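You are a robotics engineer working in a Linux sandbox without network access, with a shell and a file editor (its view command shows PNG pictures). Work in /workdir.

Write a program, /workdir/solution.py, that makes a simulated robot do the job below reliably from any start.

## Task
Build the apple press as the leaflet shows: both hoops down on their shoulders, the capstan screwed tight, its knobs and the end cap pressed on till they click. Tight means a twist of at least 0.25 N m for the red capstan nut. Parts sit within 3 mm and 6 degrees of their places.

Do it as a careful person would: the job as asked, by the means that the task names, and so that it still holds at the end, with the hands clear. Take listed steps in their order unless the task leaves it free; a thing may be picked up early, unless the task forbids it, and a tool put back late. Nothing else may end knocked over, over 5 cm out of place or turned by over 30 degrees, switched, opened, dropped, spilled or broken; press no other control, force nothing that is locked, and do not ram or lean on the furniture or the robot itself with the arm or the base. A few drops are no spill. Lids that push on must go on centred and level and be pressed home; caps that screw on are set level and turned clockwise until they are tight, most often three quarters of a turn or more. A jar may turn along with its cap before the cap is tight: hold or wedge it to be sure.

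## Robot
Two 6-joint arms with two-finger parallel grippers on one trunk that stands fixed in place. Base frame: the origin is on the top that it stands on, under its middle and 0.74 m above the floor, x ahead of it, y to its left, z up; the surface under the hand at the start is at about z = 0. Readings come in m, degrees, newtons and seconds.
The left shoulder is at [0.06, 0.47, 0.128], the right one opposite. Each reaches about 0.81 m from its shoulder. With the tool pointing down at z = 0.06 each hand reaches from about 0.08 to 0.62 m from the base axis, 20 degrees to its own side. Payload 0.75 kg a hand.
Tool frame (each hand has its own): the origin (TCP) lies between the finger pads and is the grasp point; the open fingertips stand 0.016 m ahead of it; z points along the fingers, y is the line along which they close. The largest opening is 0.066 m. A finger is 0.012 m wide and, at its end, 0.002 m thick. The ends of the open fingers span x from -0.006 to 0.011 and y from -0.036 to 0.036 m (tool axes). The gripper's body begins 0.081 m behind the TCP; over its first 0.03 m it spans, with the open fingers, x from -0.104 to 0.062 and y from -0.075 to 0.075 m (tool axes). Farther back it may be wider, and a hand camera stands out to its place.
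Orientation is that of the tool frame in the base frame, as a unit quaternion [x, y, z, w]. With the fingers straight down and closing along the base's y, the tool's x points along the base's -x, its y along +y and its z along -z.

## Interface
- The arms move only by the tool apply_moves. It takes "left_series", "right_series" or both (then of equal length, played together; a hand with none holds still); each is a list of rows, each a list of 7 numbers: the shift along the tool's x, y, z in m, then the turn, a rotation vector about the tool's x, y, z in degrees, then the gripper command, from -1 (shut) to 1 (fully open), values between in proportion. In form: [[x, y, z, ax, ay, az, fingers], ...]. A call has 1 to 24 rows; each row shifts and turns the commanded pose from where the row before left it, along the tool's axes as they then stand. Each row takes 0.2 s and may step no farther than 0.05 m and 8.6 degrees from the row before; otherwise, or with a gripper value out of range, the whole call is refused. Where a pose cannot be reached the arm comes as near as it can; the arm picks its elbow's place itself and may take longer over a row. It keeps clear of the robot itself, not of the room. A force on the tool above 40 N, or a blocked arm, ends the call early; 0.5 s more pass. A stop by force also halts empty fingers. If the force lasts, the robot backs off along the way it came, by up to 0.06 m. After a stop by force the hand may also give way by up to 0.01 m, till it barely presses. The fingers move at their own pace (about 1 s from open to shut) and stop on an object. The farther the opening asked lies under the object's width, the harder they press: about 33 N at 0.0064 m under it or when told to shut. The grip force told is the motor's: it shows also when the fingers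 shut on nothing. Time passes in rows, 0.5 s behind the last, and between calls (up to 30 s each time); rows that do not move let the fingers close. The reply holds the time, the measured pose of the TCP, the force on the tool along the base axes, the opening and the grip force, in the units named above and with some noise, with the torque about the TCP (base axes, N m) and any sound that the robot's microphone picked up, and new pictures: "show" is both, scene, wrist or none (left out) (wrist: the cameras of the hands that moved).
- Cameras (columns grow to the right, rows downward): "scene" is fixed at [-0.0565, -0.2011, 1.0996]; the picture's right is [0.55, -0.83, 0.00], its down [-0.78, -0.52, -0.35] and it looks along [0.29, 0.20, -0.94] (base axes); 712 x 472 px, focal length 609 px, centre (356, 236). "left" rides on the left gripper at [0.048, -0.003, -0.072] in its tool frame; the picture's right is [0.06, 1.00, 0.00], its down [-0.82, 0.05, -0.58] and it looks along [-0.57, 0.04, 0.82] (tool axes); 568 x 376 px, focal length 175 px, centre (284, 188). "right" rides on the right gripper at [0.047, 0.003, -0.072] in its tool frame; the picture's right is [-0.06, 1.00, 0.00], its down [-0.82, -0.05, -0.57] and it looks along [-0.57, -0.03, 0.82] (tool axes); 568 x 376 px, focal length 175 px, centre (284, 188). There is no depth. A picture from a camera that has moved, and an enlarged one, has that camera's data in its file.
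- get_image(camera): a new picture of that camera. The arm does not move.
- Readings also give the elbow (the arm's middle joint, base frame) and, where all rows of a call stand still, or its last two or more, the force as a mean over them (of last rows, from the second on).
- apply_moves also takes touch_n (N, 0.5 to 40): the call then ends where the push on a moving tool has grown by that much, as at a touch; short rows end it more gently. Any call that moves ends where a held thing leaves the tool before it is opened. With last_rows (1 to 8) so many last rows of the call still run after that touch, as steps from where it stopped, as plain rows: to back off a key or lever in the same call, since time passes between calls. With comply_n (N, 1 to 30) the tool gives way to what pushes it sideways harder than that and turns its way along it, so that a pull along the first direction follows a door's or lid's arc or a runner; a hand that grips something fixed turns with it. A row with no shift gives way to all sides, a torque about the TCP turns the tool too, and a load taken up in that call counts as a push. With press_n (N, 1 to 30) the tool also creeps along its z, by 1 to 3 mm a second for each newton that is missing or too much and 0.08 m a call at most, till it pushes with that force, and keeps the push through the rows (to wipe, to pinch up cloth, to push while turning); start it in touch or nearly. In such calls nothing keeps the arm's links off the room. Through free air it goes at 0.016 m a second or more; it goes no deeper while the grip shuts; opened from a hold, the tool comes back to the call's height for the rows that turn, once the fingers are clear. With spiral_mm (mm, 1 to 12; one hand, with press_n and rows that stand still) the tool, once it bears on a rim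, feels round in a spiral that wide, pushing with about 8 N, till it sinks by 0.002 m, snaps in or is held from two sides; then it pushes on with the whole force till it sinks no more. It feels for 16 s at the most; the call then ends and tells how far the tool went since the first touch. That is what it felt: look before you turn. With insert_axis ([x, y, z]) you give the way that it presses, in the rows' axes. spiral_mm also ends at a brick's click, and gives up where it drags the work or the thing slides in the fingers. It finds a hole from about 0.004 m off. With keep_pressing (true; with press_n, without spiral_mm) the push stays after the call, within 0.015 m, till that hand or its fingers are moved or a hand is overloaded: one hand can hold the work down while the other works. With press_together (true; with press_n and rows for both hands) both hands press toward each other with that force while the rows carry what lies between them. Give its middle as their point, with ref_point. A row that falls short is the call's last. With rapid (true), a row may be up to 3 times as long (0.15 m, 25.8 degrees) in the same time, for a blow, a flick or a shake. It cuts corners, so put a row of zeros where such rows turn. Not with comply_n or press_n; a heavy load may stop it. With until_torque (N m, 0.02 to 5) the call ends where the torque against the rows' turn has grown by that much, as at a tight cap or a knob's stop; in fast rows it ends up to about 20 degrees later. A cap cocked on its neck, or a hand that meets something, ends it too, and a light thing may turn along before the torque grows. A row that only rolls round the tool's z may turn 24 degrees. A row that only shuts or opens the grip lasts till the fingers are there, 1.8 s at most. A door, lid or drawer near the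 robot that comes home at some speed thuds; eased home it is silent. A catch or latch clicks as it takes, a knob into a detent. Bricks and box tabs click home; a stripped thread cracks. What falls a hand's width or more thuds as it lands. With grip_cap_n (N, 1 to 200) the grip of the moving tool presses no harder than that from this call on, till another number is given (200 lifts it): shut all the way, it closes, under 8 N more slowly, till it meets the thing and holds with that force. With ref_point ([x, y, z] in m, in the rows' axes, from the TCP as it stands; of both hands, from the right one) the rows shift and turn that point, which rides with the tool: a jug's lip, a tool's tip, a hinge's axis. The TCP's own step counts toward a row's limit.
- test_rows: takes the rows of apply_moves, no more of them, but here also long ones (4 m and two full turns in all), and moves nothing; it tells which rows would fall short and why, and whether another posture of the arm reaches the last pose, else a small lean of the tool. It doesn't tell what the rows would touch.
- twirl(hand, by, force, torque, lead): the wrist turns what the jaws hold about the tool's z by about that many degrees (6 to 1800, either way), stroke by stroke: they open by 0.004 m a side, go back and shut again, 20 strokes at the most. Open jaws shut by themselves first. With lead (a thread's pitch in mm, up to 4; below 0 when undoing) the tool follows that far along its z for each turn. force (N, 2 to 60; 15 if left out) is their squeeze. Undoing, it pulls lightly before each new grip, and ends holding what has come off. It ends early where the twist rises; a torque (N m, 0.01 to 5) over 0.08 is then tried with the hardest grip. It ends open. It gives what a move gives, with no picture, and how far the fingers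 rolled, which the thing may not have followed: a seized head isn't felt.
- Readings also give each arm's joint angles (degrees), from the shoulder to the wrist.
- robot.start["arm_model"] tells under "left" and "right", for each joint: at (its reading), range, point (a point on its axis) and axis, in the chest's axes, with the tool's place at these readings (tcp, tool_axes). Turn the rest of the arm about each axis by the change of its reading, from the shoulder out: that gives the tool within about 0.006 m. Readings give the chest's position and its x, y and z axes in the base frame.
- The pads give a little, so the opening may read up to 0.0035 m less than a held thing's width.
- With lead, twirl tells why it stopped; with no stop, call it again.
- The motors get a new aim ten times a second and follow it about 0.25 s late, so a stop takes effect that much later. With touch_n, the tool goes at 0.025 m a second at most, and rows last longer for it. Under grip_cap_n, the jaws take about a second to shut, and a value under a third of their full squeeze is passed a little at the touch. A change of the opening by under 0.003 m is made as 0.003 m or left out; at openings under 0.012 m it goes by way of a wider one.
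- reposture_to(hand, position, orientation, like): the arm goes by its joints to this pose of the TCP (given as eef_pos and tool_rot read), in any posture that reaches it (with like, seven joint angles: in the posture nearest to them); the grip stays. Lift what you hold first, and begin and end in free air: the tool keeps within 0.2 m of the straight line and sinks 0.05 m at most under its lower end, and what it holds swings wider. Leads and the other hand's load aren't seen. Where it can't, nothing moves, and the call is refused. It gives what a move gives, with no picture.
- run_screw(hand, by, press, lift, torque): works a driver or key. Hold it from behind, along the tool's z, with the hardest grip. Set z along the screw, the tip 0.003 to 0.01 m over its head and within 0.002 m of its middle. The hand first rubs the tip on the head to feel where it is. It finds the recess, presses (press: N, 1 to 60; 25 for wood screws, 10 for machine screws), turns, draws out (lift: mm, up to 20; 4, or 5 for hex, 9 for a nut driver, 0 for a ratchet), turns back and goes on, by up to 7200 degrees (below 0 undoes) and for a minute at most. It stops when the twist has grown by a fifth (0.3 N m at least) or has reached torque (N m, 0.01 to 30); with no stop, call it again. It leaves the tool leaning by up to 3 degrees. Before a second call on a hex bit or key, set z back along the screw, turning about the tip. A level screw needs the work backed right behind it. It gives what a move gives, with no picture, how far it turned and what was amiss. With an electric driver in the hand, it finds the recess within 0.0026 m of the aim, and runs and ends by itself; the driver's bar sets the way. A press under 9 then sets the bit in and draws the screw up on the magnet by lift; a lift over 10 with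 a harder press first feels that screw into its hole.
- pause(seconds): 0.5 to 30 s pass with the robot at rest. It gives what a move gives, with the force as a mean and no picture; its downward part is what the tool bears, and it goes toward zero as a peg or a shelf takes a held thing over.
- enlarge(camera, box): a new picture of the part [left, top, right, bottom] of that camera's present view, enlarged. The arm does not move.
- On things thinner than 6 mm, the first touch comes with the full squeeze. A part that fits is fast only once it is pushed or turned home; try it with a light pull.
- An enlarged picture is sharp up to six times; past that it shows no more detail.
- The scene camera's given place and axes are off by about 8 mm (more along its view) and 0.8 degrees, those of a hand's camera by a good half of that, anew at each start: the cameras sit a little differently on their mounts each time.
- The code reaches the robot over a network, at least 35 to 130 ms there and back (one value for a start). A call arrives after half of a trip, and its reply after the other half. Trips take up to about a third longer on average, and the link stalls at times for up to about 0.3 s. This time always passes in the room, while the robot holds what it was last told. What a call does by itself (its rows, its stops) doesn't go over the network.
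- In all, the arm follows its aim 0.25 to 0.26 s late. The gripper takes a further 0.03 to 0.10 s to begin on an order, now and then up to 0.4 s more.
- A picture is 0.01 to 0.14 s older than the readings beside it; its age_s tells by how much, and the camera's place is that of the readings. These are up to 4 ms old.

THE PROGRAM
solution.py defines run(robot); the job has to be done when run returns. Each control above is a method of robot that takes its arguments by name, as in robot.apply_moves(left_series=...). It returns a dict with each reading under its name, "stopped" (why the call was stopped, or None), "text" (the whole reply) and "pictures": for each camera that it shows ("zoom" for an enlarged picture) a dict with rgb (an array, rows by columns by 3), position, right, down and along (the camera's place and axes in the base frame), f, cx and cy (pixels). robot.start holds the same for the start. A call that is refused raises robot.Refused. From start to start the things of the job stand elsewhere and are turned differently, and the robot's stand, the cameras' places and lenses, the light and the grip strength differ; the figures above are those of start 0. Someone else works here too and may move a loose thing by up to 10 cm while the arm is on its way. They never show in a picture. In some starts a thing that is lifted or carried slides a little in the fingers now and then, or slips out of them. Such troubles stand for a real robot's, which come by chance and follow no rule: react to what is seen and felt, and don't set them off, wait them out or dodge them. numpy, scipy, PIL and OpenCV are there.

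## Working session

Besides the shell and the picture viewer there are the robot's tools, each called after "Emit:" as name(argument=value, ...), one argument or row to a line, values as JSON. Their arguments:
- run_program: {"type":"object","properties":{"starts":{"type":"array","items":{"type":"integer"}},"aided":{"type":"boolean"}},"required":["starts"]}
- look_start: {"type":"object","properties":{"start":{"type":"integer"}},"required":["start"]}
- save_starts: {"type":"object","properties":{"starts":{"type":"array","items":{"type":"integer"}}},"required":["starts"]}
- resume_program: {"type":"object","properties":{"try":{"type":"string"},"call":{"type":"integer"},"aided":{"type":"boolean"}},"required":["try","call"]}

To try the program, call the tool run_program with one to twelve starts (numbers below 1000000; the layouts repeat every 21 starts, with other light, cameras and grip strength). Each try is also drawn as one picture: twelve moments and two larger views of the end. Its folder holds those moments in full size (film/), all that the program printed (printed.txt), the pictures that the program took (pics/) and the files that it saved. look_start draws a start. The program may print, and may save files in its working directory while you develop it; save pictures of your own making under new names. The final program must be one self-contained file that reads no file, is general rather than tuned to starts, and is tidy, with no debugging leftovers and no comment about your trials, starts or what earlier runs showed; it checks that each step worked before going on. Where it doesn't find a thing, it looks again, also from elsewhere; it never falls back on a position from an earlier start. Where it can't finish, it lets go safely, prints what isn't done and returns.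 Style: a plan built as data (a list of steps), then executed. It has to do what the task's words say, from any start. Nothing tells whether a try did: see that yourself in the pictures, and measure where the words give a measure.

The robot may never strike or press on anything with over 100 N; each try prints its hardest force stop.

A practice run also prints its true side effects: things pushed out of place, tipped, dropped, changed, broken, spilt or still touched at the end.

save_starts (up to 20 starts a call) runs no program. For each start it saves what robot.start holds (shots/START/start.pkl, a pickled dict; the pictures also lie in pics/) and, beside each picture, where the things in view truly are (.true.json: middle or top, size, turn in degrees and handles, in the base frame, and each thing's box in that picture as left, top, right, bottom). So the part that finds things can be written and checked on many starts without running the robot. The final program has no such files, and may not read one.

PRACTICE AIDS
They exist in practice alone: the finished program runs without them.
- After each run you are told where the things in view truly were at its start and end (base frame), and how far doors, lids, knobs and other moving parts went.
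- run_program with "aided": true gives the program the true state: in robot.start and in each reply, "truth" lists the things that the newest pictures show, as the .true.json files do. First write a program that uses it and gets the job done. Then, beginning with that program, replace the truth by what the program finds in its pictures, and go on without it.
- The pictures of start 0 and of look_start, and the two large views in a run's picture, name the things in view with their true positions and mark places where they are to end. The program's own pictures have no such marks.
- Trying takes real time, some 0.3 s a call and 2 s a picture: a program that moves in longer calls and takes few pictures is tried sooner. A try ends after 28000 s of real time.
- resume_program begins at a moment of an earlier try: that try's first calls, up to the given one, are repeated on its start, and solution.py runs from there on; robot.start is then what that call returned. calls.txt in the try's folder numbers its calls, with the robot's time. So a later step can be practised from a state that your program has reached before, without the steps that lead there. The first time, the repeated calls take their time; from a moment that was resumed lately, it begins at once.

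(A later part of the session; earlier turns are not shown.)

```bash
cd /workdir && cat src/60_cell.py
```

```text
# ---------------------------------------------------------------- knowing where things are

PAN_VIEWS = ((0, 0.22, 0.24, 0), (35, 0.2, 0.2, 70), (35, 0.09, 0.25, 140), (0, 0.06, 0.24, -30), (-40, 0.1, 0.25, -140),
             (-35, 0.2, 0.21, -70), (0, 0.3, 0.19, 30), (10, 0.12, 0.3, 0))     # bearing, distance, height, spin
ERROR_SPREADS = np.r_[[0.05] * 6, [0.005] * 3, [0.008] * 3, [0.004] * 3, [0.015] * 12]
NUDGE_SPREADS = np.array([0.0025] * 3 + [0.007] * 3)
SEAT_SPREADS = [0.0012, 0.0012, 0.003, 0.04, 0.04, 0.1]
MARKS = (SILVER_HOOP, BLOCK, WASHER, CAPSTAN)
GRIP_SPREADS = np.array([0.002, 0.0006, 0.002, 0.02, 0.06, 0.02])


def facing(point, place, spin):
    """The tool's pose at a place from which the hand's camera sees the point just above the fingers."""
    way = unit(point - place)
    return shift(*place) @ turn(np.arctan2(way[1], way[0]) * Z) @ turn(np.arccos(way[2]) * Y) @ turn(spin * Z) @ turn(0.2 * Y)


def turned_to(picture, thing):
    """The camera's pose, turned so that the thing's silhouette covers most of its colour."""
    small = picture.shrunk(min(1, 600 / picture.size[0]))
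    image, corner = stamp(small, thing.kind.mesh, inv(small.pose) @ thing.pose)
    slack = np.full(2, int(0.12 * small.f))
    values = window(tints(small)[thing.kind.tint] - np.float32(0.4), corner - slack, image.shape[::-1] + 2 * slack)
    place = cv2.minMaxLoc(cv2.matchTemplate(values, image.astype(np.float32), cv2.TM_CCORR))[3]
    was = small.project(thing.middle)
    return picture.pose @ turn_onto(*(unit(np.r_[pixel - small.centre, small.f]) for pixel in (was + place - slack, was)))


def whitened(covariance, error):
    return np.linalg.solve(np.linalg.cholesky(covariance), error)


class Cell:
    """The robot, and what it knows of the things on its bench."""

    def __init__(self, robot):
        self.robot = robot
        self.arms = [Arm(robot, 'left'), Arm(robot, 'right')]
        self.bench = Thing(STAND, np.eye(4))
        self.fixed, self.built, self.loose = [self.bench], [], []
        self.pan = None
        self.askew = np.eye(4)      # from the scene camera's given pose to its true one

    def things(self):
        return self.fixed + [self.pan] * bool(self.pan) + self.built + self.loose

    def missing(self, least=SURE):
        """The kinds of the parts whose places aren't known that surely, one entry for each part."""
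        known = [thing.kind for thing in self.built + self.loose if thing.rating > least]
        known += [arm.load.kind for arm in self.arms if arm.load]
        return [kind for kind in LOOSE for _ in range(kind.count - known.count(kind))]

    def displace(self, thing, move):
        for moved in [thing] + self.built * (thing is self.pan):
            moved.pose = move @ moved.pose

    # moving

    def travel(self, arm, pose):
        """Takes a tool round all that is in its way to a pose, the other arm being parked first; with None, it parks."""
        other = self.arms[self.arms[0] is arm]
        if pose is not None:
            self.park(other)
        arm.nudge, arm.sighted = np.eye(4), None
        arm.anchor()
        middles, radii = arm_spheres(other, other.joints, other.opening, other.load)
        shell = middles[0, :, None] + radii[:, None, None] * unit(np.array(list(itertools.product((-1, 0, 1), repeat=3))))
        space, goal = Space(self.things(), [shell.reshape(-1, 3)]), PARKED if pose is None else arm.joints_for(pose)
        stopped = arm.follow(space.route(arm, goal, PARTS_TOP if self.pan else LEAFLET_TOP))
        if stopped:
            raise Trouble(f'the {arm.side} arm was stopped on its way: {stopped}')

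    def park(self, arm):
        if not arm.parked:
            self.travel(arm, None)

    # pictures

    def overhead(self):
        """The scene camera's view, put together from enlarged pictures."""
        whole = self.robot.get_image(camera='scene')['pictures']['scene']['rgb']
        high, wide = whole.shape[0] // 4, whole.shape[1] // 4
        tiles, rows = [], []
        for top in range(0, 4 * high, high):
            rows.append([])
            for left in range(0, 4 * wide, wide):
                tiles.append(self.robot.enlarge(camera='scene', box=[left, top, left + wide, top + high])['pictures']['zoom'])
                ratios = (whole[top:top + high, left:left + wide] + 1.0) / (cv2.resize(tiles[-1]['rgb'], (wide, high)) + 1.0)
                rows[-1].append(np.minimum(tiles[-1]['rgb'] * np.median(ratios, axis=(0, 1)), 255).astype(np.uint8))
        picture = Picture(dict(tiles[0], rgb=np.vstack([np.hstack(row) for row in rows])))
        picture.pose = picture.told @ self.askew
        return picture

    def shoot(self, arm, points=None, margin=8):
        """A picture of the hand's camera, enlarged to these points or else to the view ahead of the fingers."""
        lens = arm.lens
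        if points is None:
            middle, half = lens.size * [0.5, 0], lens.size * 0.36
        else:
            pixels = np.clip(lens.pixels(carry(inv(arm.camera()), points)), 0, lens.size)
            middle = (pixels.min(0) + pixels.max(0)) / 2
            half = lens.size / 2 * np.clip(((np.ptp(pixels, axis=0) + 2 * margin) / lens.size).max(), 1 / 6, 1)
        middle = np.clip(middle, half, lens.size - half)
        picture = Picture(self.robot.enlarge(camera=arm.side, box=np.r_[middle - half, middle + half].tolist())['pictures']['zoom'])
        picture.pose, picture.doubt = arm.camera(), 0.003
        hand = inv(picture.pose) @ arm.tool()
        picture.covers = [(finger_mesh(arm.opening + 0.002 * bool(arm.load)), hand)]
        if arm.load:
            picture.covers.append((arm.load.kind.mesh, hand @ arm.load.pose))
        return picture

    def blockers(self, picture, middle, but=None):
        back = inv(picture.pose)
        return [(thing.kind.mesh, back @ thing.pose) for thing in self.things() if thing is not but
                and thing.kind is not STAND and np.linalg.norm(thing.middle - middle) < 0.12 + thing.kind.mesh.radius]

    def sight(self, arm, picture, thing, slack=0.006, but=None):
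        """Corrects the arm's pose and the thing's place by a picture of the hand's camera; gives the match's score.

        The upper parts of the press count as marks of the pan, of which they hide much.
        """
        tool, middle = arm.tool(), thing.middle
        marks = [thing] + [part for part in self.built if thing is self.pan and part is not but and part.kind in MARKS]
        targets = [(picture, mark.kind.mesh, picture.covers + self.blockers(picture, middle, mark)) for mark in marks]

        def moves(x):
            return tool @ twist(x[:6]) @ inv(tool), about(middle, flat(*x[6:]))

        def poses_of(x):
            nudge, move = moves(x)
            return [inv(nudge @ picture.pose) @ move @ mark.pose for mark in marks]

        score, best = 0.0, None
        since = 1 if arm.sighted is None else min(1, 0.2 + np.abs(arm.joints - arm.sighted).max() / (25 * DEG))
        for wide in (slack, 0.012, 0.025):
            if score < CLEAR:
                prior = [*since * NUDGE_SPREADS, wide / 2, wide / 2, 5 * wide if thing.kind.turns < 24 else 1e-4]
                found = fit(targets, poses_of, prior, narrowing(max(picture.span(wide, marks[-1].points), 6)))
                if max(found.score, found.scores[0]) > max(score + 0.04, DOUBTFUL):
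                    score, best = max(found.score, found.scores[0]), found
        if best:
            nudge, move = moves(best.x)
            arm.nudge, arm.sighted, picture.pose = nudge @ arm.nudge, arm.joints, nudge @ picture.pose
            self.displace(thing, move)
        return score

    def examine(self, arm, thing, guesses=()):
        """A built part as the hand's camera shows it: close to its pose or, if that fits clearly better, to a guess."""
        guesses = [np.eye(4), *guesses]
        picture = self.shoot(arm, np.vstack([self.pan.points, *(carry(thing.pose @ guess, thing.kind.mesh.points) for guess in guesses)]), 4)
        self.sight(arm, picture, self.pan, 0.004, thing)
        back, reaches = inv(picture.pose), narrowing(picture.span(0.006, thing.points))
        targets = [(picture, thing.kind.mesh, picture.covers + self.blockers(picture, thing.middle, thing))]
        seen = []
        for guess in guesses:
            found = fit(targets, lambda x: [back @ thing.pose @ guess @ twist(x)], SEAT_SPREADS, reaches)
            seen.append(Thing(thing.kind, thing.pose @ guess @ twist(found.x), found.score))
        return max(seen, key=lambda option: option.rating + 0.06 * (option is seen[0]))

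    def gauge(self, arm, picture, slacks=(1.0, 3.0)):
        """Measures how the part lies in the hand; a wider slack counts only if it fits clearly better. Gives the score."""
        load, (fingers, hand) = arm.load, picture.covers[0]
        middle = carry(arm.tool() @ load.pose, load.kind.mesh.middle)
        scale, found = picture.f / np.linalg.norm(middle - picture.pose[:3, 3]), None
        for slack in slacks:
            wider = fit([(picture, load.kind.mesh, [(fingers, hand)] + self.blockers(picture, middle))],
                        lambda x: [hand @ about(PAD, twist(x)) @ load.pose], slack * GRIP_SPREADS,
                        np.geomspace(max(slack * 0.005 * scale, 3), 3, 3))
            if found is None or wider.score > found.score + 0.09:
                found = wider
        if found.score > DOUBTFUL:
            load.pose = about(PAD, twist(found.x)) @ load.pose
            picture.covers[1] = load.kind.mesh, hand @ load.pose
        return found.score

    # the start

    def find_fixed(self, picture):
        search = Search(picture, self.things())
        for kind, least in ((LEAFLET, 0.17), (PAN, DOUBTFUL), (RACK, DOUBTFUL)):
            if not any(thing.kind is kind for thing in self.things()):
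                for thing in search.find([kind], least)[:1]:
                    if kind is PAN:
                        self.pan = thing
                    else:
                        self.fixed.append(thing)

    def find_fingers(self, arm):
        """Where the camera sits on the hand, as the fingertips show it."""
        targets = []
        for opening in (0.03, WIDEST):
            arm.grip(opening)
            arm.send([arm.aim] * 2)
            picture = self.shoot(arm, carry(arm.tool(), [[0, 0.04, 0.018], [0, -0.04, 0.018], [-0.01, 0, -0.01]]))
            targets.append((picture, finger_mesh(arm.opening, False), []))
        found = fit(targets, lambda x: [inv(twist(x) @ arm.mount)] * 2, ERROR_SPREADS[6:12], (60, 30, 12, 5))
        arm.errors[6:12] = found.x
        return found

    def view_pan(self, arm):
        """Looks at the pan from many postures; gives the joints, the pan's pose to the camera and its covariance."""
        views, middle = [], self.pan.pose[:3, 3]
        toward, space = unit((middle - arm.shoulder) * [1, 1, 0]), Space(self.things(), floor=PARTS_TOP)
        for bearing, distance, height, spin in PAN_VIEWS:
            place = middle - distance * carry(turn(arm.sign * bearing * DEG * Z), toward) + height * Z
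            pose = facing(middle + 0.04 * Z, place, arm.sign * spin * DEG)
            joints = arm.joints_for(pose)
            if arm.allows(joints, 3 * DEG) and space.gaps(arm, joints, WIDEST)[0] > 0.025:
                self.travel(arm, pose)
                picture = self.shoot(arm, self.pan.points, 22)
                seen = inv(turned_to(picture, self.pan)) @ self.pan.pose
                found = fit([(picture, PAN.mesh, picture.covers)], lambda x: [seen @ twist(x)], [0.01] * 3 + [0.05] * 3, (24, 12, 6, 3))
                if found.score > SURE:
                    views.append((arm.joints, seen @ twist(found.x), found.covariance + np.diag([0.2 * MM] * 3 + [0.08 * DEG] * 3) ** 2))
        return views

    def calibrate(self):
        """Finds the arms' errors and the pan's place together; tells whether the views agree."""
        mounts = [self.find_fingers(arm) for arm in self.arms]
        views = [self.view_pan(arm) for arm in self.arms]
        self.park(self.arms[1])

        def residuals(x):
            back, parts = inv(self.pan.pose @ flat(*x[-3:])), []
            for arm, errors, mount, seen in zip(self.arms, x[:-3].reshape(2, -1), mounts, views):
                cameras = arm.camera(np.array([view[0] for view in seen]), errors)
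                parts += [whitened(covariance, six_of(back @ camera @ pose)) for camera, (_, pose, covariance) in zip(cameras, seen)]
                parts += [whitened(mount.covariance, errors[6:12] - mount.x), errors / ERROR_SPREADS]
            return np.concatenate([*parts, x[-3:] / [0.02, 0.02, 0.1]])

        if min(map(len, views)) < 4:
            return False
        result = least_squares(residuals, np.r_[self.arms[0].errors, self.arms[1].errors, 0, 0, 0], loss='soft_l1', x_scale=0.01, max_nfev=40)
        if np.percentile(np.abs(result.fun), 90) > 4:
            return False
        self.pan.pose = self.pan.pose @ flat(*result.x[-3:])
        for arm, errors in zip(self.arms, result.x[:-3].reshape(2, -1)):
            arm.errors = errors
        return True

    def begin(self):
        """Clears the view, finds the pan and calibrates arms and cameras on it."""
        for arm in self.arms:
            self.park(arm)
        for _ in range(3):
            self.pan, self.fixed = None, self.fixed[:1]
            self.find_fixed(self.overhead())
            if self.pan and self.calibrate():
                break
        else:
            raise Trouble('the pan was not found')
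        picture = self.overhead()
        start = turned_to(picture, self.pan)
        found = fit([(picture, PAN.mesh, [])], lambda x: [inv(about(self.pan.middle, twist(x)) @ start) @ self.pan.pose],
                    [0.008] * 3 + [0.014] * 3, (16, 8, 4))
        picture.pose = about(self.pan.middle, twist(found.x)) @ start
        self.askew, self.fixed = inv(picture.told) @ picture.pose, self.fixed[:1]
        self.find_fixed(picture)
        self.take_stock(picture)

    def follow_pan(self, picture):
        """Takes over the pan's place from the scene camera's picture, if it has been moved."""
        was, middle = self.pan.pose, self.pan.middle
        self.displace(self.pan, shift(*picture.on_plane(picture.pixels(carry(inv(turned_to(picture, self.pan)), middle)), middle[2]) - middle))
        middle = self.pan.middle
        found = fit([(picture, PAN.mesh, self.blockers(picture, middle, self.pan))],
                    lambda x: [inv(picture.pose) @ about(middle, flat(*x)) @ self.pan.pose], [0.005, 0.005, 0.2], (40, 16, 8, 4))
        self.displace(self.pan, about(middle, flat(*found.x)))
        if found.score < DOUBTFUL or np.abs(self.pan.points - carry(was, PAN.mesh.points)).max() < 0.004:
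            self.displace(self.pan, was @ inv(self.pan.pose))

    # the loose parts

    def review(self, picture, reach=np.inf):
        """Brings the loose things within reach of the camera up to date with a picture, and adds those that were missing."""
        def distance(thing):
            return np.linalg.norm(thing.middle - picture.pose[:3, 3])

        search, close = Search(picture, [thing for thing in self.things() if thing not in self.loose]), reach < np.inf
        for thing in sorted(self.loose, key=distance):
            share = search.shows(thing)
            if distance(thing) < reach and share > 0.5:
                seen = search.confirm(thing)
                if seen.rating > DOUBTFUL:
                    thing.pose, thing.rating = seen.pose, max(seen.rating, thing.rating) + 0.08 * close
                elif share > 0.8 and (close or search.shows(thing, 'bench') > 0.5):
                    self.loose.remove(thing)
                    continue
                elif share > 0.8:
                    thing.rating = min(thing.rating, SURE)
            search.accept(thing)
        self.loose += search.find(self.missing())
        for kind in LOOSE:
            rivals = sorted((thing for thing in self.loose if thing.kind is kind), key=lambda thing: -thing.rating)
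            used = [thing.kind for thing in self.built + [arm.load for arm in self.arms if arm.load]].count(kind)
            for thing in rivals[kind.count - used:]:
                self.loose.remove(thing)

    def look_at(self, point):
        """Turns the camera of the nearer free hand that can do it to a place; gives its arm, if there is one."""
        space = Space(self.things(), floor=PARTS_TOP)
        for arm in sorted(self.arms, key=lambda arm: np.linalg.norm(arm.shoulder - point)):
            toward = unit((point - arm.shoulder) * [1, 1, 0])
            for back, height in ((0.02, 0.19), (0.08, 0.19), (0.15, 0.2), (0.05, 0.25), (-0.05, 0.22), (0.22, 0.22)):
                pose = facing(point, point - back * toward + height * Z, 0) @ turn(0.15 * Y)
                if not arm.load and strain(arm, pose) < np.inf and space.gaps(arm, arm.joints_for(pose), WIDEST)[0] > 0.025:
                    arm.fingers = WIDEST
                    self.travel(arm, pose)
                    return arm
        return None

    def inspect(self, point):
        arm = self.look_at(point)
        if arm:
            self.review(self.shoot(arm), 0.4)

    def take_stock(self, picture=None):
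        """Finds the loose parts from above; the hands look for those that are hidden or unclear there."""
        if picture is None:
            for arm in self.arms:
                self.park(arm)
            picture = self.overhead()
            self.follow_pan(picture)
        self.review(picture)
        spots = np.array([(x, y, 0) for x in np.arange(0.04, 0.6, 0.17) for y in np.arange(-0.42, 0.45, 0.21)])
        for thing in [thing for thing in self.loose if thing.rating <= SURE]:
            if thing in self.loose and thing.rating <= SURE:
                self.inspect(thing.middle * [1, 1, 0])
        racks = [thing.pose[:3, 3] for thing in self.fixed if thing.kind is RACK and STAVE in self.missing(0)]
        bench = cv2.blur(cv2.dilate(tints(picture.shrunk(0.1))['bench'].astype(np.float32), disc(4)), (25, 25))
        pixels = picture.project(spots)
        clear = picture.sample(bench, 0.1 * pixels[None])[0] * picture.inside(pixels, 100)
        for point in racks + list(spots[np.argsort(clear - 0.3 * (spots[:, 1] > 0) + 0.3 * spots[:, 0])]):
            if self.missing(0):
                self.inspect(point)
```

```bash
cd /workdir && cat src/70_hands.py src/72_push.py
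```

```text
# ---------------------------------------------------------------- taking and putting down

DOWN = -Z
STAVES_TOP = SOLE * MM + STAVE.height


def creep(arm, pose, **options):
    """Goes slowly to a pose unless it meets something hard; gives the distance that is left."""
    arm.move(pose, 0.005, touch_n=20, **options)
    return np.linalg.norm(arm.miss(pose))


def settle(arm, pose, tolerance=0.0012, point=PAD, tries=4):
    """Goes to a pose in free air, and again as long as the arm comes to rest too far from it."""
    for _ in range(tries):
        if np.linalg.norm(arm.miss(pose, point)) > tolerance and arm.move(pose):
            raise Trouble('the hand met something')


def close_on(arm, thing, grasp):
    """Takes the open fingers from where they look at a thing to its grasp, and shuts them."""
    pose = thing.pose @ grasp.pose
    settle(arm, pose @ shift(z=-0.6 * HOVER), 0.0025, tries=2)
    for _ in range(3):
        if not 0.0018 < creep(arm, pose) < 0.007:
            break
    if arm.miss(pose) @ pose[:3, 2] > 0.004 or np.linalg.norm(arm.miss(pose)) > 0.006:
        raise Trouble(f'the fingers did not get round the {thing.kind.name}')
    arm.grip(0)
    if not -0.005 < arm.opening - grasp.width < 0.003:
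        arm.grip(grasp.width + APPROACH)
        raise Trouble(f'the fingers missed the {thing.kind.name}')


def draw_back(arm, way=None):
    """Draws the hand back along its fingers or else this way; it leans towards the shoulder if the arm is short."""
    tool = arm.tool()
    way, axis = -tool[:3, 2] if way is None else way, unit(np.cross(Z, arm.shoulder - tool[:3, 3]))
    poses = np.array([shift(*back * way) @ about(carry(tool, PAD), turn(lean * DEG * axis)) @ tool
                      for back in (HOVER, 0.6 * HOVER) for lean in (0, 3, 6, 10, 15, 20)])
    joints = arm.joints_for(poses)
    allowed = arm.allows(joints, -3 * DEG)
    if allowed.any():
        arm.move(poses[np.argmax(allowed * (1 + (joints[:, 2] > 31 * DEG)))], 0.009)


def let_go(arm, wider=RELEASE):
    arm.grip(arm.opening + wider + 0.001)
    arm.load = None
    draw_back(arm)


def take(cell, arm, thing, grasp):
    """Grasps a loose thing and lifts it; tells whether it was still where the grasp was planned for."""
    planned = thing.pose
    arm.fingers = min(grasp.width + APPROACH, WIDEST)
    cell.travel(arm, planned @ grasp.pose @ shift(z=-HOVER))
    for _ in range(2):
        cell.review(cell.shoot(arm), 0.3)
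        if thing not in cell.loose or np.linalg.norm(thing.pose[:3, 3] - planned[:3, 3]) > 0.02:
            return False
        if cell.sight(arm, cell.shoot(arm, thing.points, 12), thing) > DOUBTFUL:
            break
    else:
        cell.loose.remove(thing)
        return False
    if thing.kind.turns == 24 and thing.upright:
        thing.pose = frame(planned[:3, :3], thing.pose[:3, 3])
    close_on(arm, thing, grasp)
    held = inv(arm.tool()) @ thing.pose
    held[1, 3] -= (held @ grasp.pose)[1, 3]
    cell.loose.remove(thing)
    arm.load = Thing(thing.kind, held)
    if arm.move(shift(z=LIFT) @ arm.tool(), 0.007):
        raise Trouble(f'the {thing.kind.name} did not come up')
    return True


def held(arm):
    """The grasp as it turned out."""
    return Grasp(inv(arm.load.pose), arm.opening + 0.001)


def plan_pick(cell, kind, seat):
    """The journey to the seat and its first grasp; standing parts come first, and a tight squeeze last."""
    if not any(thing.kind is kind for thing in cell.loose):
        cell.take_stock()
    parts = [thing for thing in cell.loose if thing.kind is kind]
    standing = [thing for thing in parts if thing.upright]
    for some, brush in ((standing, 0), (parts * (parts != standing), 0), (parts, 0.003), (parts, 0.007)):
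        if some:
            journey = Journey(Ways(cell.things(), brush), cell.arms, some, seat)
            pick = journey.first_pick()
            if pick.cost < np.inf:
                return journey, pick
    raise Trouble(f'no {kind.name} was found that a hand can bring')


def fetch(cell, kind, seat):
    """Takes whichever part of this kind has the easiest way to the seat, anew if need be; gives the arm that holds it."""
    stops = 0
    for _ in range(8):
        journey, pick = plan_pick(cell, kind, seat)
        (arm, grasp), pick.thing.pose = pick.hold, pick.pose
        if take(cell, arm, pick.thing, grasp):
            cell.gauge(arm, cell.shoot(arm, load_points(arm), 12), (1.5, 4))
            journey.ways = Ways(cell.things())
            cost = journey.ways.put(arm, seat, kind, held(arm)).cost + grasp.penalty - RELAY * stops
            stop = journey.stop(arm, held(arm), cell.bench) if cost > RELAY + journey.direct.min() else Choice()
            if cost < stop.cost + RELAY:
                return arm
            if stop.seat is None:
                raise Trouble(f'the {kind.name} lies badly in the hand')
            Placing(cell, arm, stop.seat).set_down()
            stops += 1
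    raise Trouble(f'no hand got a good hold on the {kind.name}')


def put_aside(cell, arm):
    """Stands the held part on the roomiest spot of the bench that the hand can bring it to."""
    ways, kind = Ways(cell.things()), arm.load.kind
    stops, costs = bench_stops(cell.things(), kind)

    def finish(index):
        seat = Seat(cell.bench, stops[index] @ kind.twins, 0, clear=0.02)
        return Choice(costs[index] + ways.put(arm, seat, kind, held(arm)).cost, seat=seat)

    choice = cheapest(costs + bench_strains(arm, kind, held(arm), stops), finish)
    if choice.seat is None:
        raise Trouble(f'there is no place to put the {kind.name} down')
    Placing(cell, arm, choice.seat).set_down()


def load_points(arm):
    return carry(arm.tool() @ arm.load.pose, arm.load.kind.mesh.points)


class Placing:
    """Takes the part that a hand holds to its seat."""

    def __init__(self, cell, arm, seat):
        self.cell, self.arm, self.seat, self.kind = cell, arm, seat, arm.load.kind
        self.choice = Ways(cell.things()).put(arm, seat, self.kind, held(arm))
        if self.choice.pose is None:
            raise Trouble(f'the {self.kind.name} lies badly in the hand')
        self.foot = self.kind.mesh.middle * [1, 1, 0]

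    @property
    def place(self):
        return self.seat.base.pose @ self.choice.pose

    @property
    def point(self):
        """The middle of the part's foot in the tool's frame."""
        return carry(self.arm.load.pose, self.foot)

    def tool_at(self, height, x=0.0, y=0.0):
        return self.place @ shift(x, y, height) @ inv(self.arm.load.pose)

    def offset(self):
        """Where the part's foot is, seen from its place."""
        return carry(inv(self.place) @ self.arm.tool(), self.point) - self.foot

    def look(self, slack, grip_slacks):
        """Measures the held part and the base that it goes on in one picture."""
        cell, arm, base = self.cell, self.arm, self.seat.base
        picture = cell.shoot(arm, np.vstack([load_points(arm), base.points]), 4)
        if cell.gauge(arm, picture, grip_slacks) < DOUBTFUL / 2:
            raise Trouble(f'the {self.kind.name} does not show in the hand')
        if cell.sight(arm, picture, base, slack) < DOUBTFUL:
            raise Trouble(f'the {base.kind.name} does not show where it was')

    def line_up(self, height, tolerance, x=0.0, y=0.0):
        """Brings the foot to this height over its place."""
        arm, goal = self.arm, self.tool_at(height, x, y)
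        for attempt in range(5):
            off = arm.miss(goal, self.point)
            if attempt == 0 or abs(off[2]) > 0.0012 + tolerance or np.hypot(*off[:2]) > 0.004:
                if arm.move(goal, 0.008):
                    raise Trouble(f'the {self.kind.name} met something on its way')
            elif np.hypot(*off[:2]) > tolerance:
                arm.inch(self.point, off)

    def present(self):
        """Brings the part by way of its door to just above the seat's mouth."""
        x, y, z = self.choice.door
        self.cell.travel(self.arm, self.tool_at(self.seat.entry + z, x, y))
        self.look(0.006, (0.5, 2))
        if any(self.choice.door):
            self.line_up(self.seat.entry + z, 0.004, x, y)
        self.line_up(self.seat.entry, 0.002)

    def feel_in(self, aside):
        """Sets the part lightly on the mouth, this far aside, feels round and presses a little; tells whether it is in."""
        arm, mouth = self.arm, self.seat.mouth
        self.line_up(mouth + 0.0035, 0.0006, aside.real, aside.imag)
        touch = self.tool_at(mouth - 0.0025, aside.real, aside.imag)
        arm.move(shift(*arm.miss(touch, self.point) * [0.3, 0.3, 1]) @ arm.tool(), 0.003, free=False)
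        shares = np.linspace(0, 1, 22)[1:]
        spiral = aside + np.r_[0.003 * np.minimum(1.3 * shares, 8 * (1 - shares)) * np.exp(17j * shares), 0, 0]
        depths = np.r_[0.002 + 0.0035 * shares, 0.0075, 0.0095]
        arm.follow(arm.joints_for(np.array([self.tool_at(mouth - d, s.real, s.imag) for d, s in zip(depths, spiral)])), free=False)
        return self.offset()[2] < mouth - 0.0058

    def insert(self):
        """Puts the part in, and lowers it as far as the hand has room."""
        for attempt, aside in enumerate([0j, 0j, *(0.0025 * np.exp(2.5j * np.arange(5)))]):
            if attempt % 4 == 0:
                self.present()
            self.look(0.003, (0.1, 1.5))
            if self.feel_in(aside):
                break
            self.arm.move(shift(z=self.seat.entry - self.offset()[2]) @ self.arm.tool(), 0.005)
        else:
            raise Trouble(f'the {self.kind.name} did not go in')
        if self.offset()[2] > self.choice.drop + 0.003:
            creep(self.arm, self.tool_at(self.choice.drop + 0.001), free=False)

    def drape(self):
        """Lowers a hoop round the staves, step by step, till it has passed the last ledge above its shoulders."""
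        self.present()
        for height, tolerance in ((STAVES_TOP + 0.007 - self.place[2, 3], 0.0015), (self.seat.drop + 0.012, 0.0008)):
            self.look(0.003, (0.3, 1.5))
            self.line_up(height, tolerance)
        self.look(0.003, (0.3, 1.5))
        self.arm.move(self.tool_at(self.seat.drop), 0.002, free=False)

    def set_down(self):
        """Stands the part on the bench."""
        cell, arm = self.cell, self.arm
        cell.travel(arm, shift(z=self.seat.entry) @ self.tool_at(0))
        cell.gauge(arm, cell.shoot(arm, load_points(arm), 12))
        settle(arm, shift(z=0.008) @ self.tool_at(0), 0.002, tries=2)
        creep(arm, shift(z=-0.003) @ self.tool_at(0), free=False)
        off = carry(arm.tool() @ arm.load.pose, self.foot) - carry(self.place, self.foot)
        let_go(arm)
        cell.loose.append(Thing(self.kind, shift(*off[:2]) @ self.place))


# ---------------------------------------------------------------- pushing home

TIP = np.array([3.3, 0, 14.7]) * MM     # the fingers' ends in the tool's frame
SPINS = [turn(angle * DEG * Z) for angle in range(-84, 96, 12) if angle]
SHOWN = 0.41        # the least rating of a part that is in the press


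def station(cell, options, costs, opening, but=None):
    """Takes the hand that is best for it to just behind one of the options, which are pairs of an arm and a pose."""
    space = Space([thing for thing in cell.things() if thing is not but])

    def finish(index):
        arm, pose = options[index]
        gaps = space.gaps(arm, arm.joints_for(backed(pose, np.linspace(0.002, HOVER, 5))), opening)
        return Choice(costs[index] + 0.2 * cramp(gaps.min(), 0.001) + 0.6 * arm.parked, hold=options[index])

    choice = cheapest(costs, finish)
    if choice.hold is None:
        raise Trouble('no hand can get at the press')
    arm, pose = choice.hold
    arm.fingers = opening
    cell.travel(arm, pose @ shift(z=-HOVER))
    return arm, pose


def push(cell, part, spot, opening, most):
    """Pushes down on a spot of a built part with the fingers' ends, harder and harder till it clicks or gives way."""
    options, costs = [], []
    for arm, spin, lean in itertools.product(cell.arms, np.arange(0, 360, 30) * DEG, np.arange(-40, 41, 10) * DEG):
        corner = TIP + np.clip(lean / (20 * DEG), -1, 1) * 0.004 * X
        options.append((arm, shift(*carry(part.pose, spot)) @ turn(spin * Z) @ turn((np.pi - lean) * Y) @ shift(*-corner)))
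        costs.append(strain(arm, backed(options[-1][1], (0, HOVER))).max() + 4 * lean ** 2)
    arm, pose = station(cell, options, costs, opening, part)
    pose = shift(*-carry(part.pose, spot)) @ pose
    seen = cell.examine(arm, part)
    pose = shift(*carry((seen if seen.rating > DOUBTFUL else part).pose, spot)) @ pose
    settle(arm, shift(z=0.006) @ pose, 0.001)
    clicks = arm.clicks
    creep(arm, shift(z=-0.003) @ pose, free=False)
    for force in np.arange(min(8, most), most + 1, 3):
        if arm.clicks == clicks and np.linalg.norm(arm.force) < 33 and np.linalg.norm(arm.miss(pose)) < 0.009:
            arm.lean(TIP, force * DOWN)
    arm.lean(TIP, 0 * DOWN, rows=2)
    draw_back(arm)


def see(cell, part):
    """A part of the press as a hand's camera shows it; from above too, if it is unclear or out of place from where the hand is."""
    if part.kind is CAPSTAN:
        guesses = SPINS
    else:
        guesses = [shift(z=height) for height in np.arange(0.007, SPINDLE_TOP * MM - part.pose[2, 3] + 0.005, 0.007)[:3 if part.kind is STAVE else None]]
    if part.kind in (BLACK_HOOP, SILVER_HOOP):
        guesses += [turn(yaw * Z) @ about(0.06 * X, turn(tilt * Y)) @ turn(-yaw * Z) for yaw in np.arange(6) * 60 * DEG for tilt in (0.12, 0.26)]
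    near = [arm for arm in cell.arms if np.linalg.norm(arm.tool()[:3, 3] - part.middle) < 0.18]
    seen = cell.examine(near[0], part, guesses) if near else Thing(part.kind, part.pose, 0)
    arm = cell.look_at(part.middle) if seen.rating < SURE or hangs(part, seen) else None
    return max(seen, cell.examine(arm, part, guesses), key=lambda option: option.rating) if arm else seen


def hangs(part, seen):
    """Whether a part is seen above its place or askew; a knob or the cap stands a little higher till it has clicked."""
    return seen.middle[2] - part.middle[2] > (0.008 if part.kind in (KNOB, CAP) else 0.0045) or seen.pose[2, 2] < np.cos(7 * DEG)


def slide_home(cell, part):
    """Checks that a part has gone down to its place, and helps it down if it hangs."""
    for _ in range(4):
        seen = see(cell, part)
        if seen.rating < SHOWN:
            cell.built.remove(part)
            raise Trouble(f'the {part.kind.name} does not show in its place')
        if not hangs(part, seen):
            return
        top = part.kind.mesh.points[part.kind.mesh.points[:, 2] > part.kind.height - 0.5 * MM]
        if part.kind in (BLACK_HOOP, SILVER_HOOP):
            spot, opening = top[carry(seen.pose, top)[:, 2].argmax()], 0.002
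        else:
            spot, opening = top.mean(0), 2 * np.linalg.norm(top - top.mean(0), axis=1).mean() if part.kind.turns == 24 else 0.006
        home, part.pose = inv(cell.pan.pose) @ part.pose, seen.pose
        try:
            push(cell, part, spot, opening, 11)
        finally:
            part.pose = cell.pan.pose @ home
    raise Trouble(f'the {part.kind.name} hangs above its place')


def click_home(cell, part):
    """Presses a knob or the cap on till it clicks, or till it has borne three full pushes in its place."""
    fastened = sum(thing.kind in (KNOB, CAP) for thing in cell.built)
    for _ in range(3):
        slide_home(cell, part)
        push(cell, part, part.kind.height * Z, 0.006, 32)
        if sum(arm.clicks for arm in cell.arms) >= fastened:
            return
    slide_home(cell, part)
    print(f'No click was heard from the {part.kind.name}.')
```

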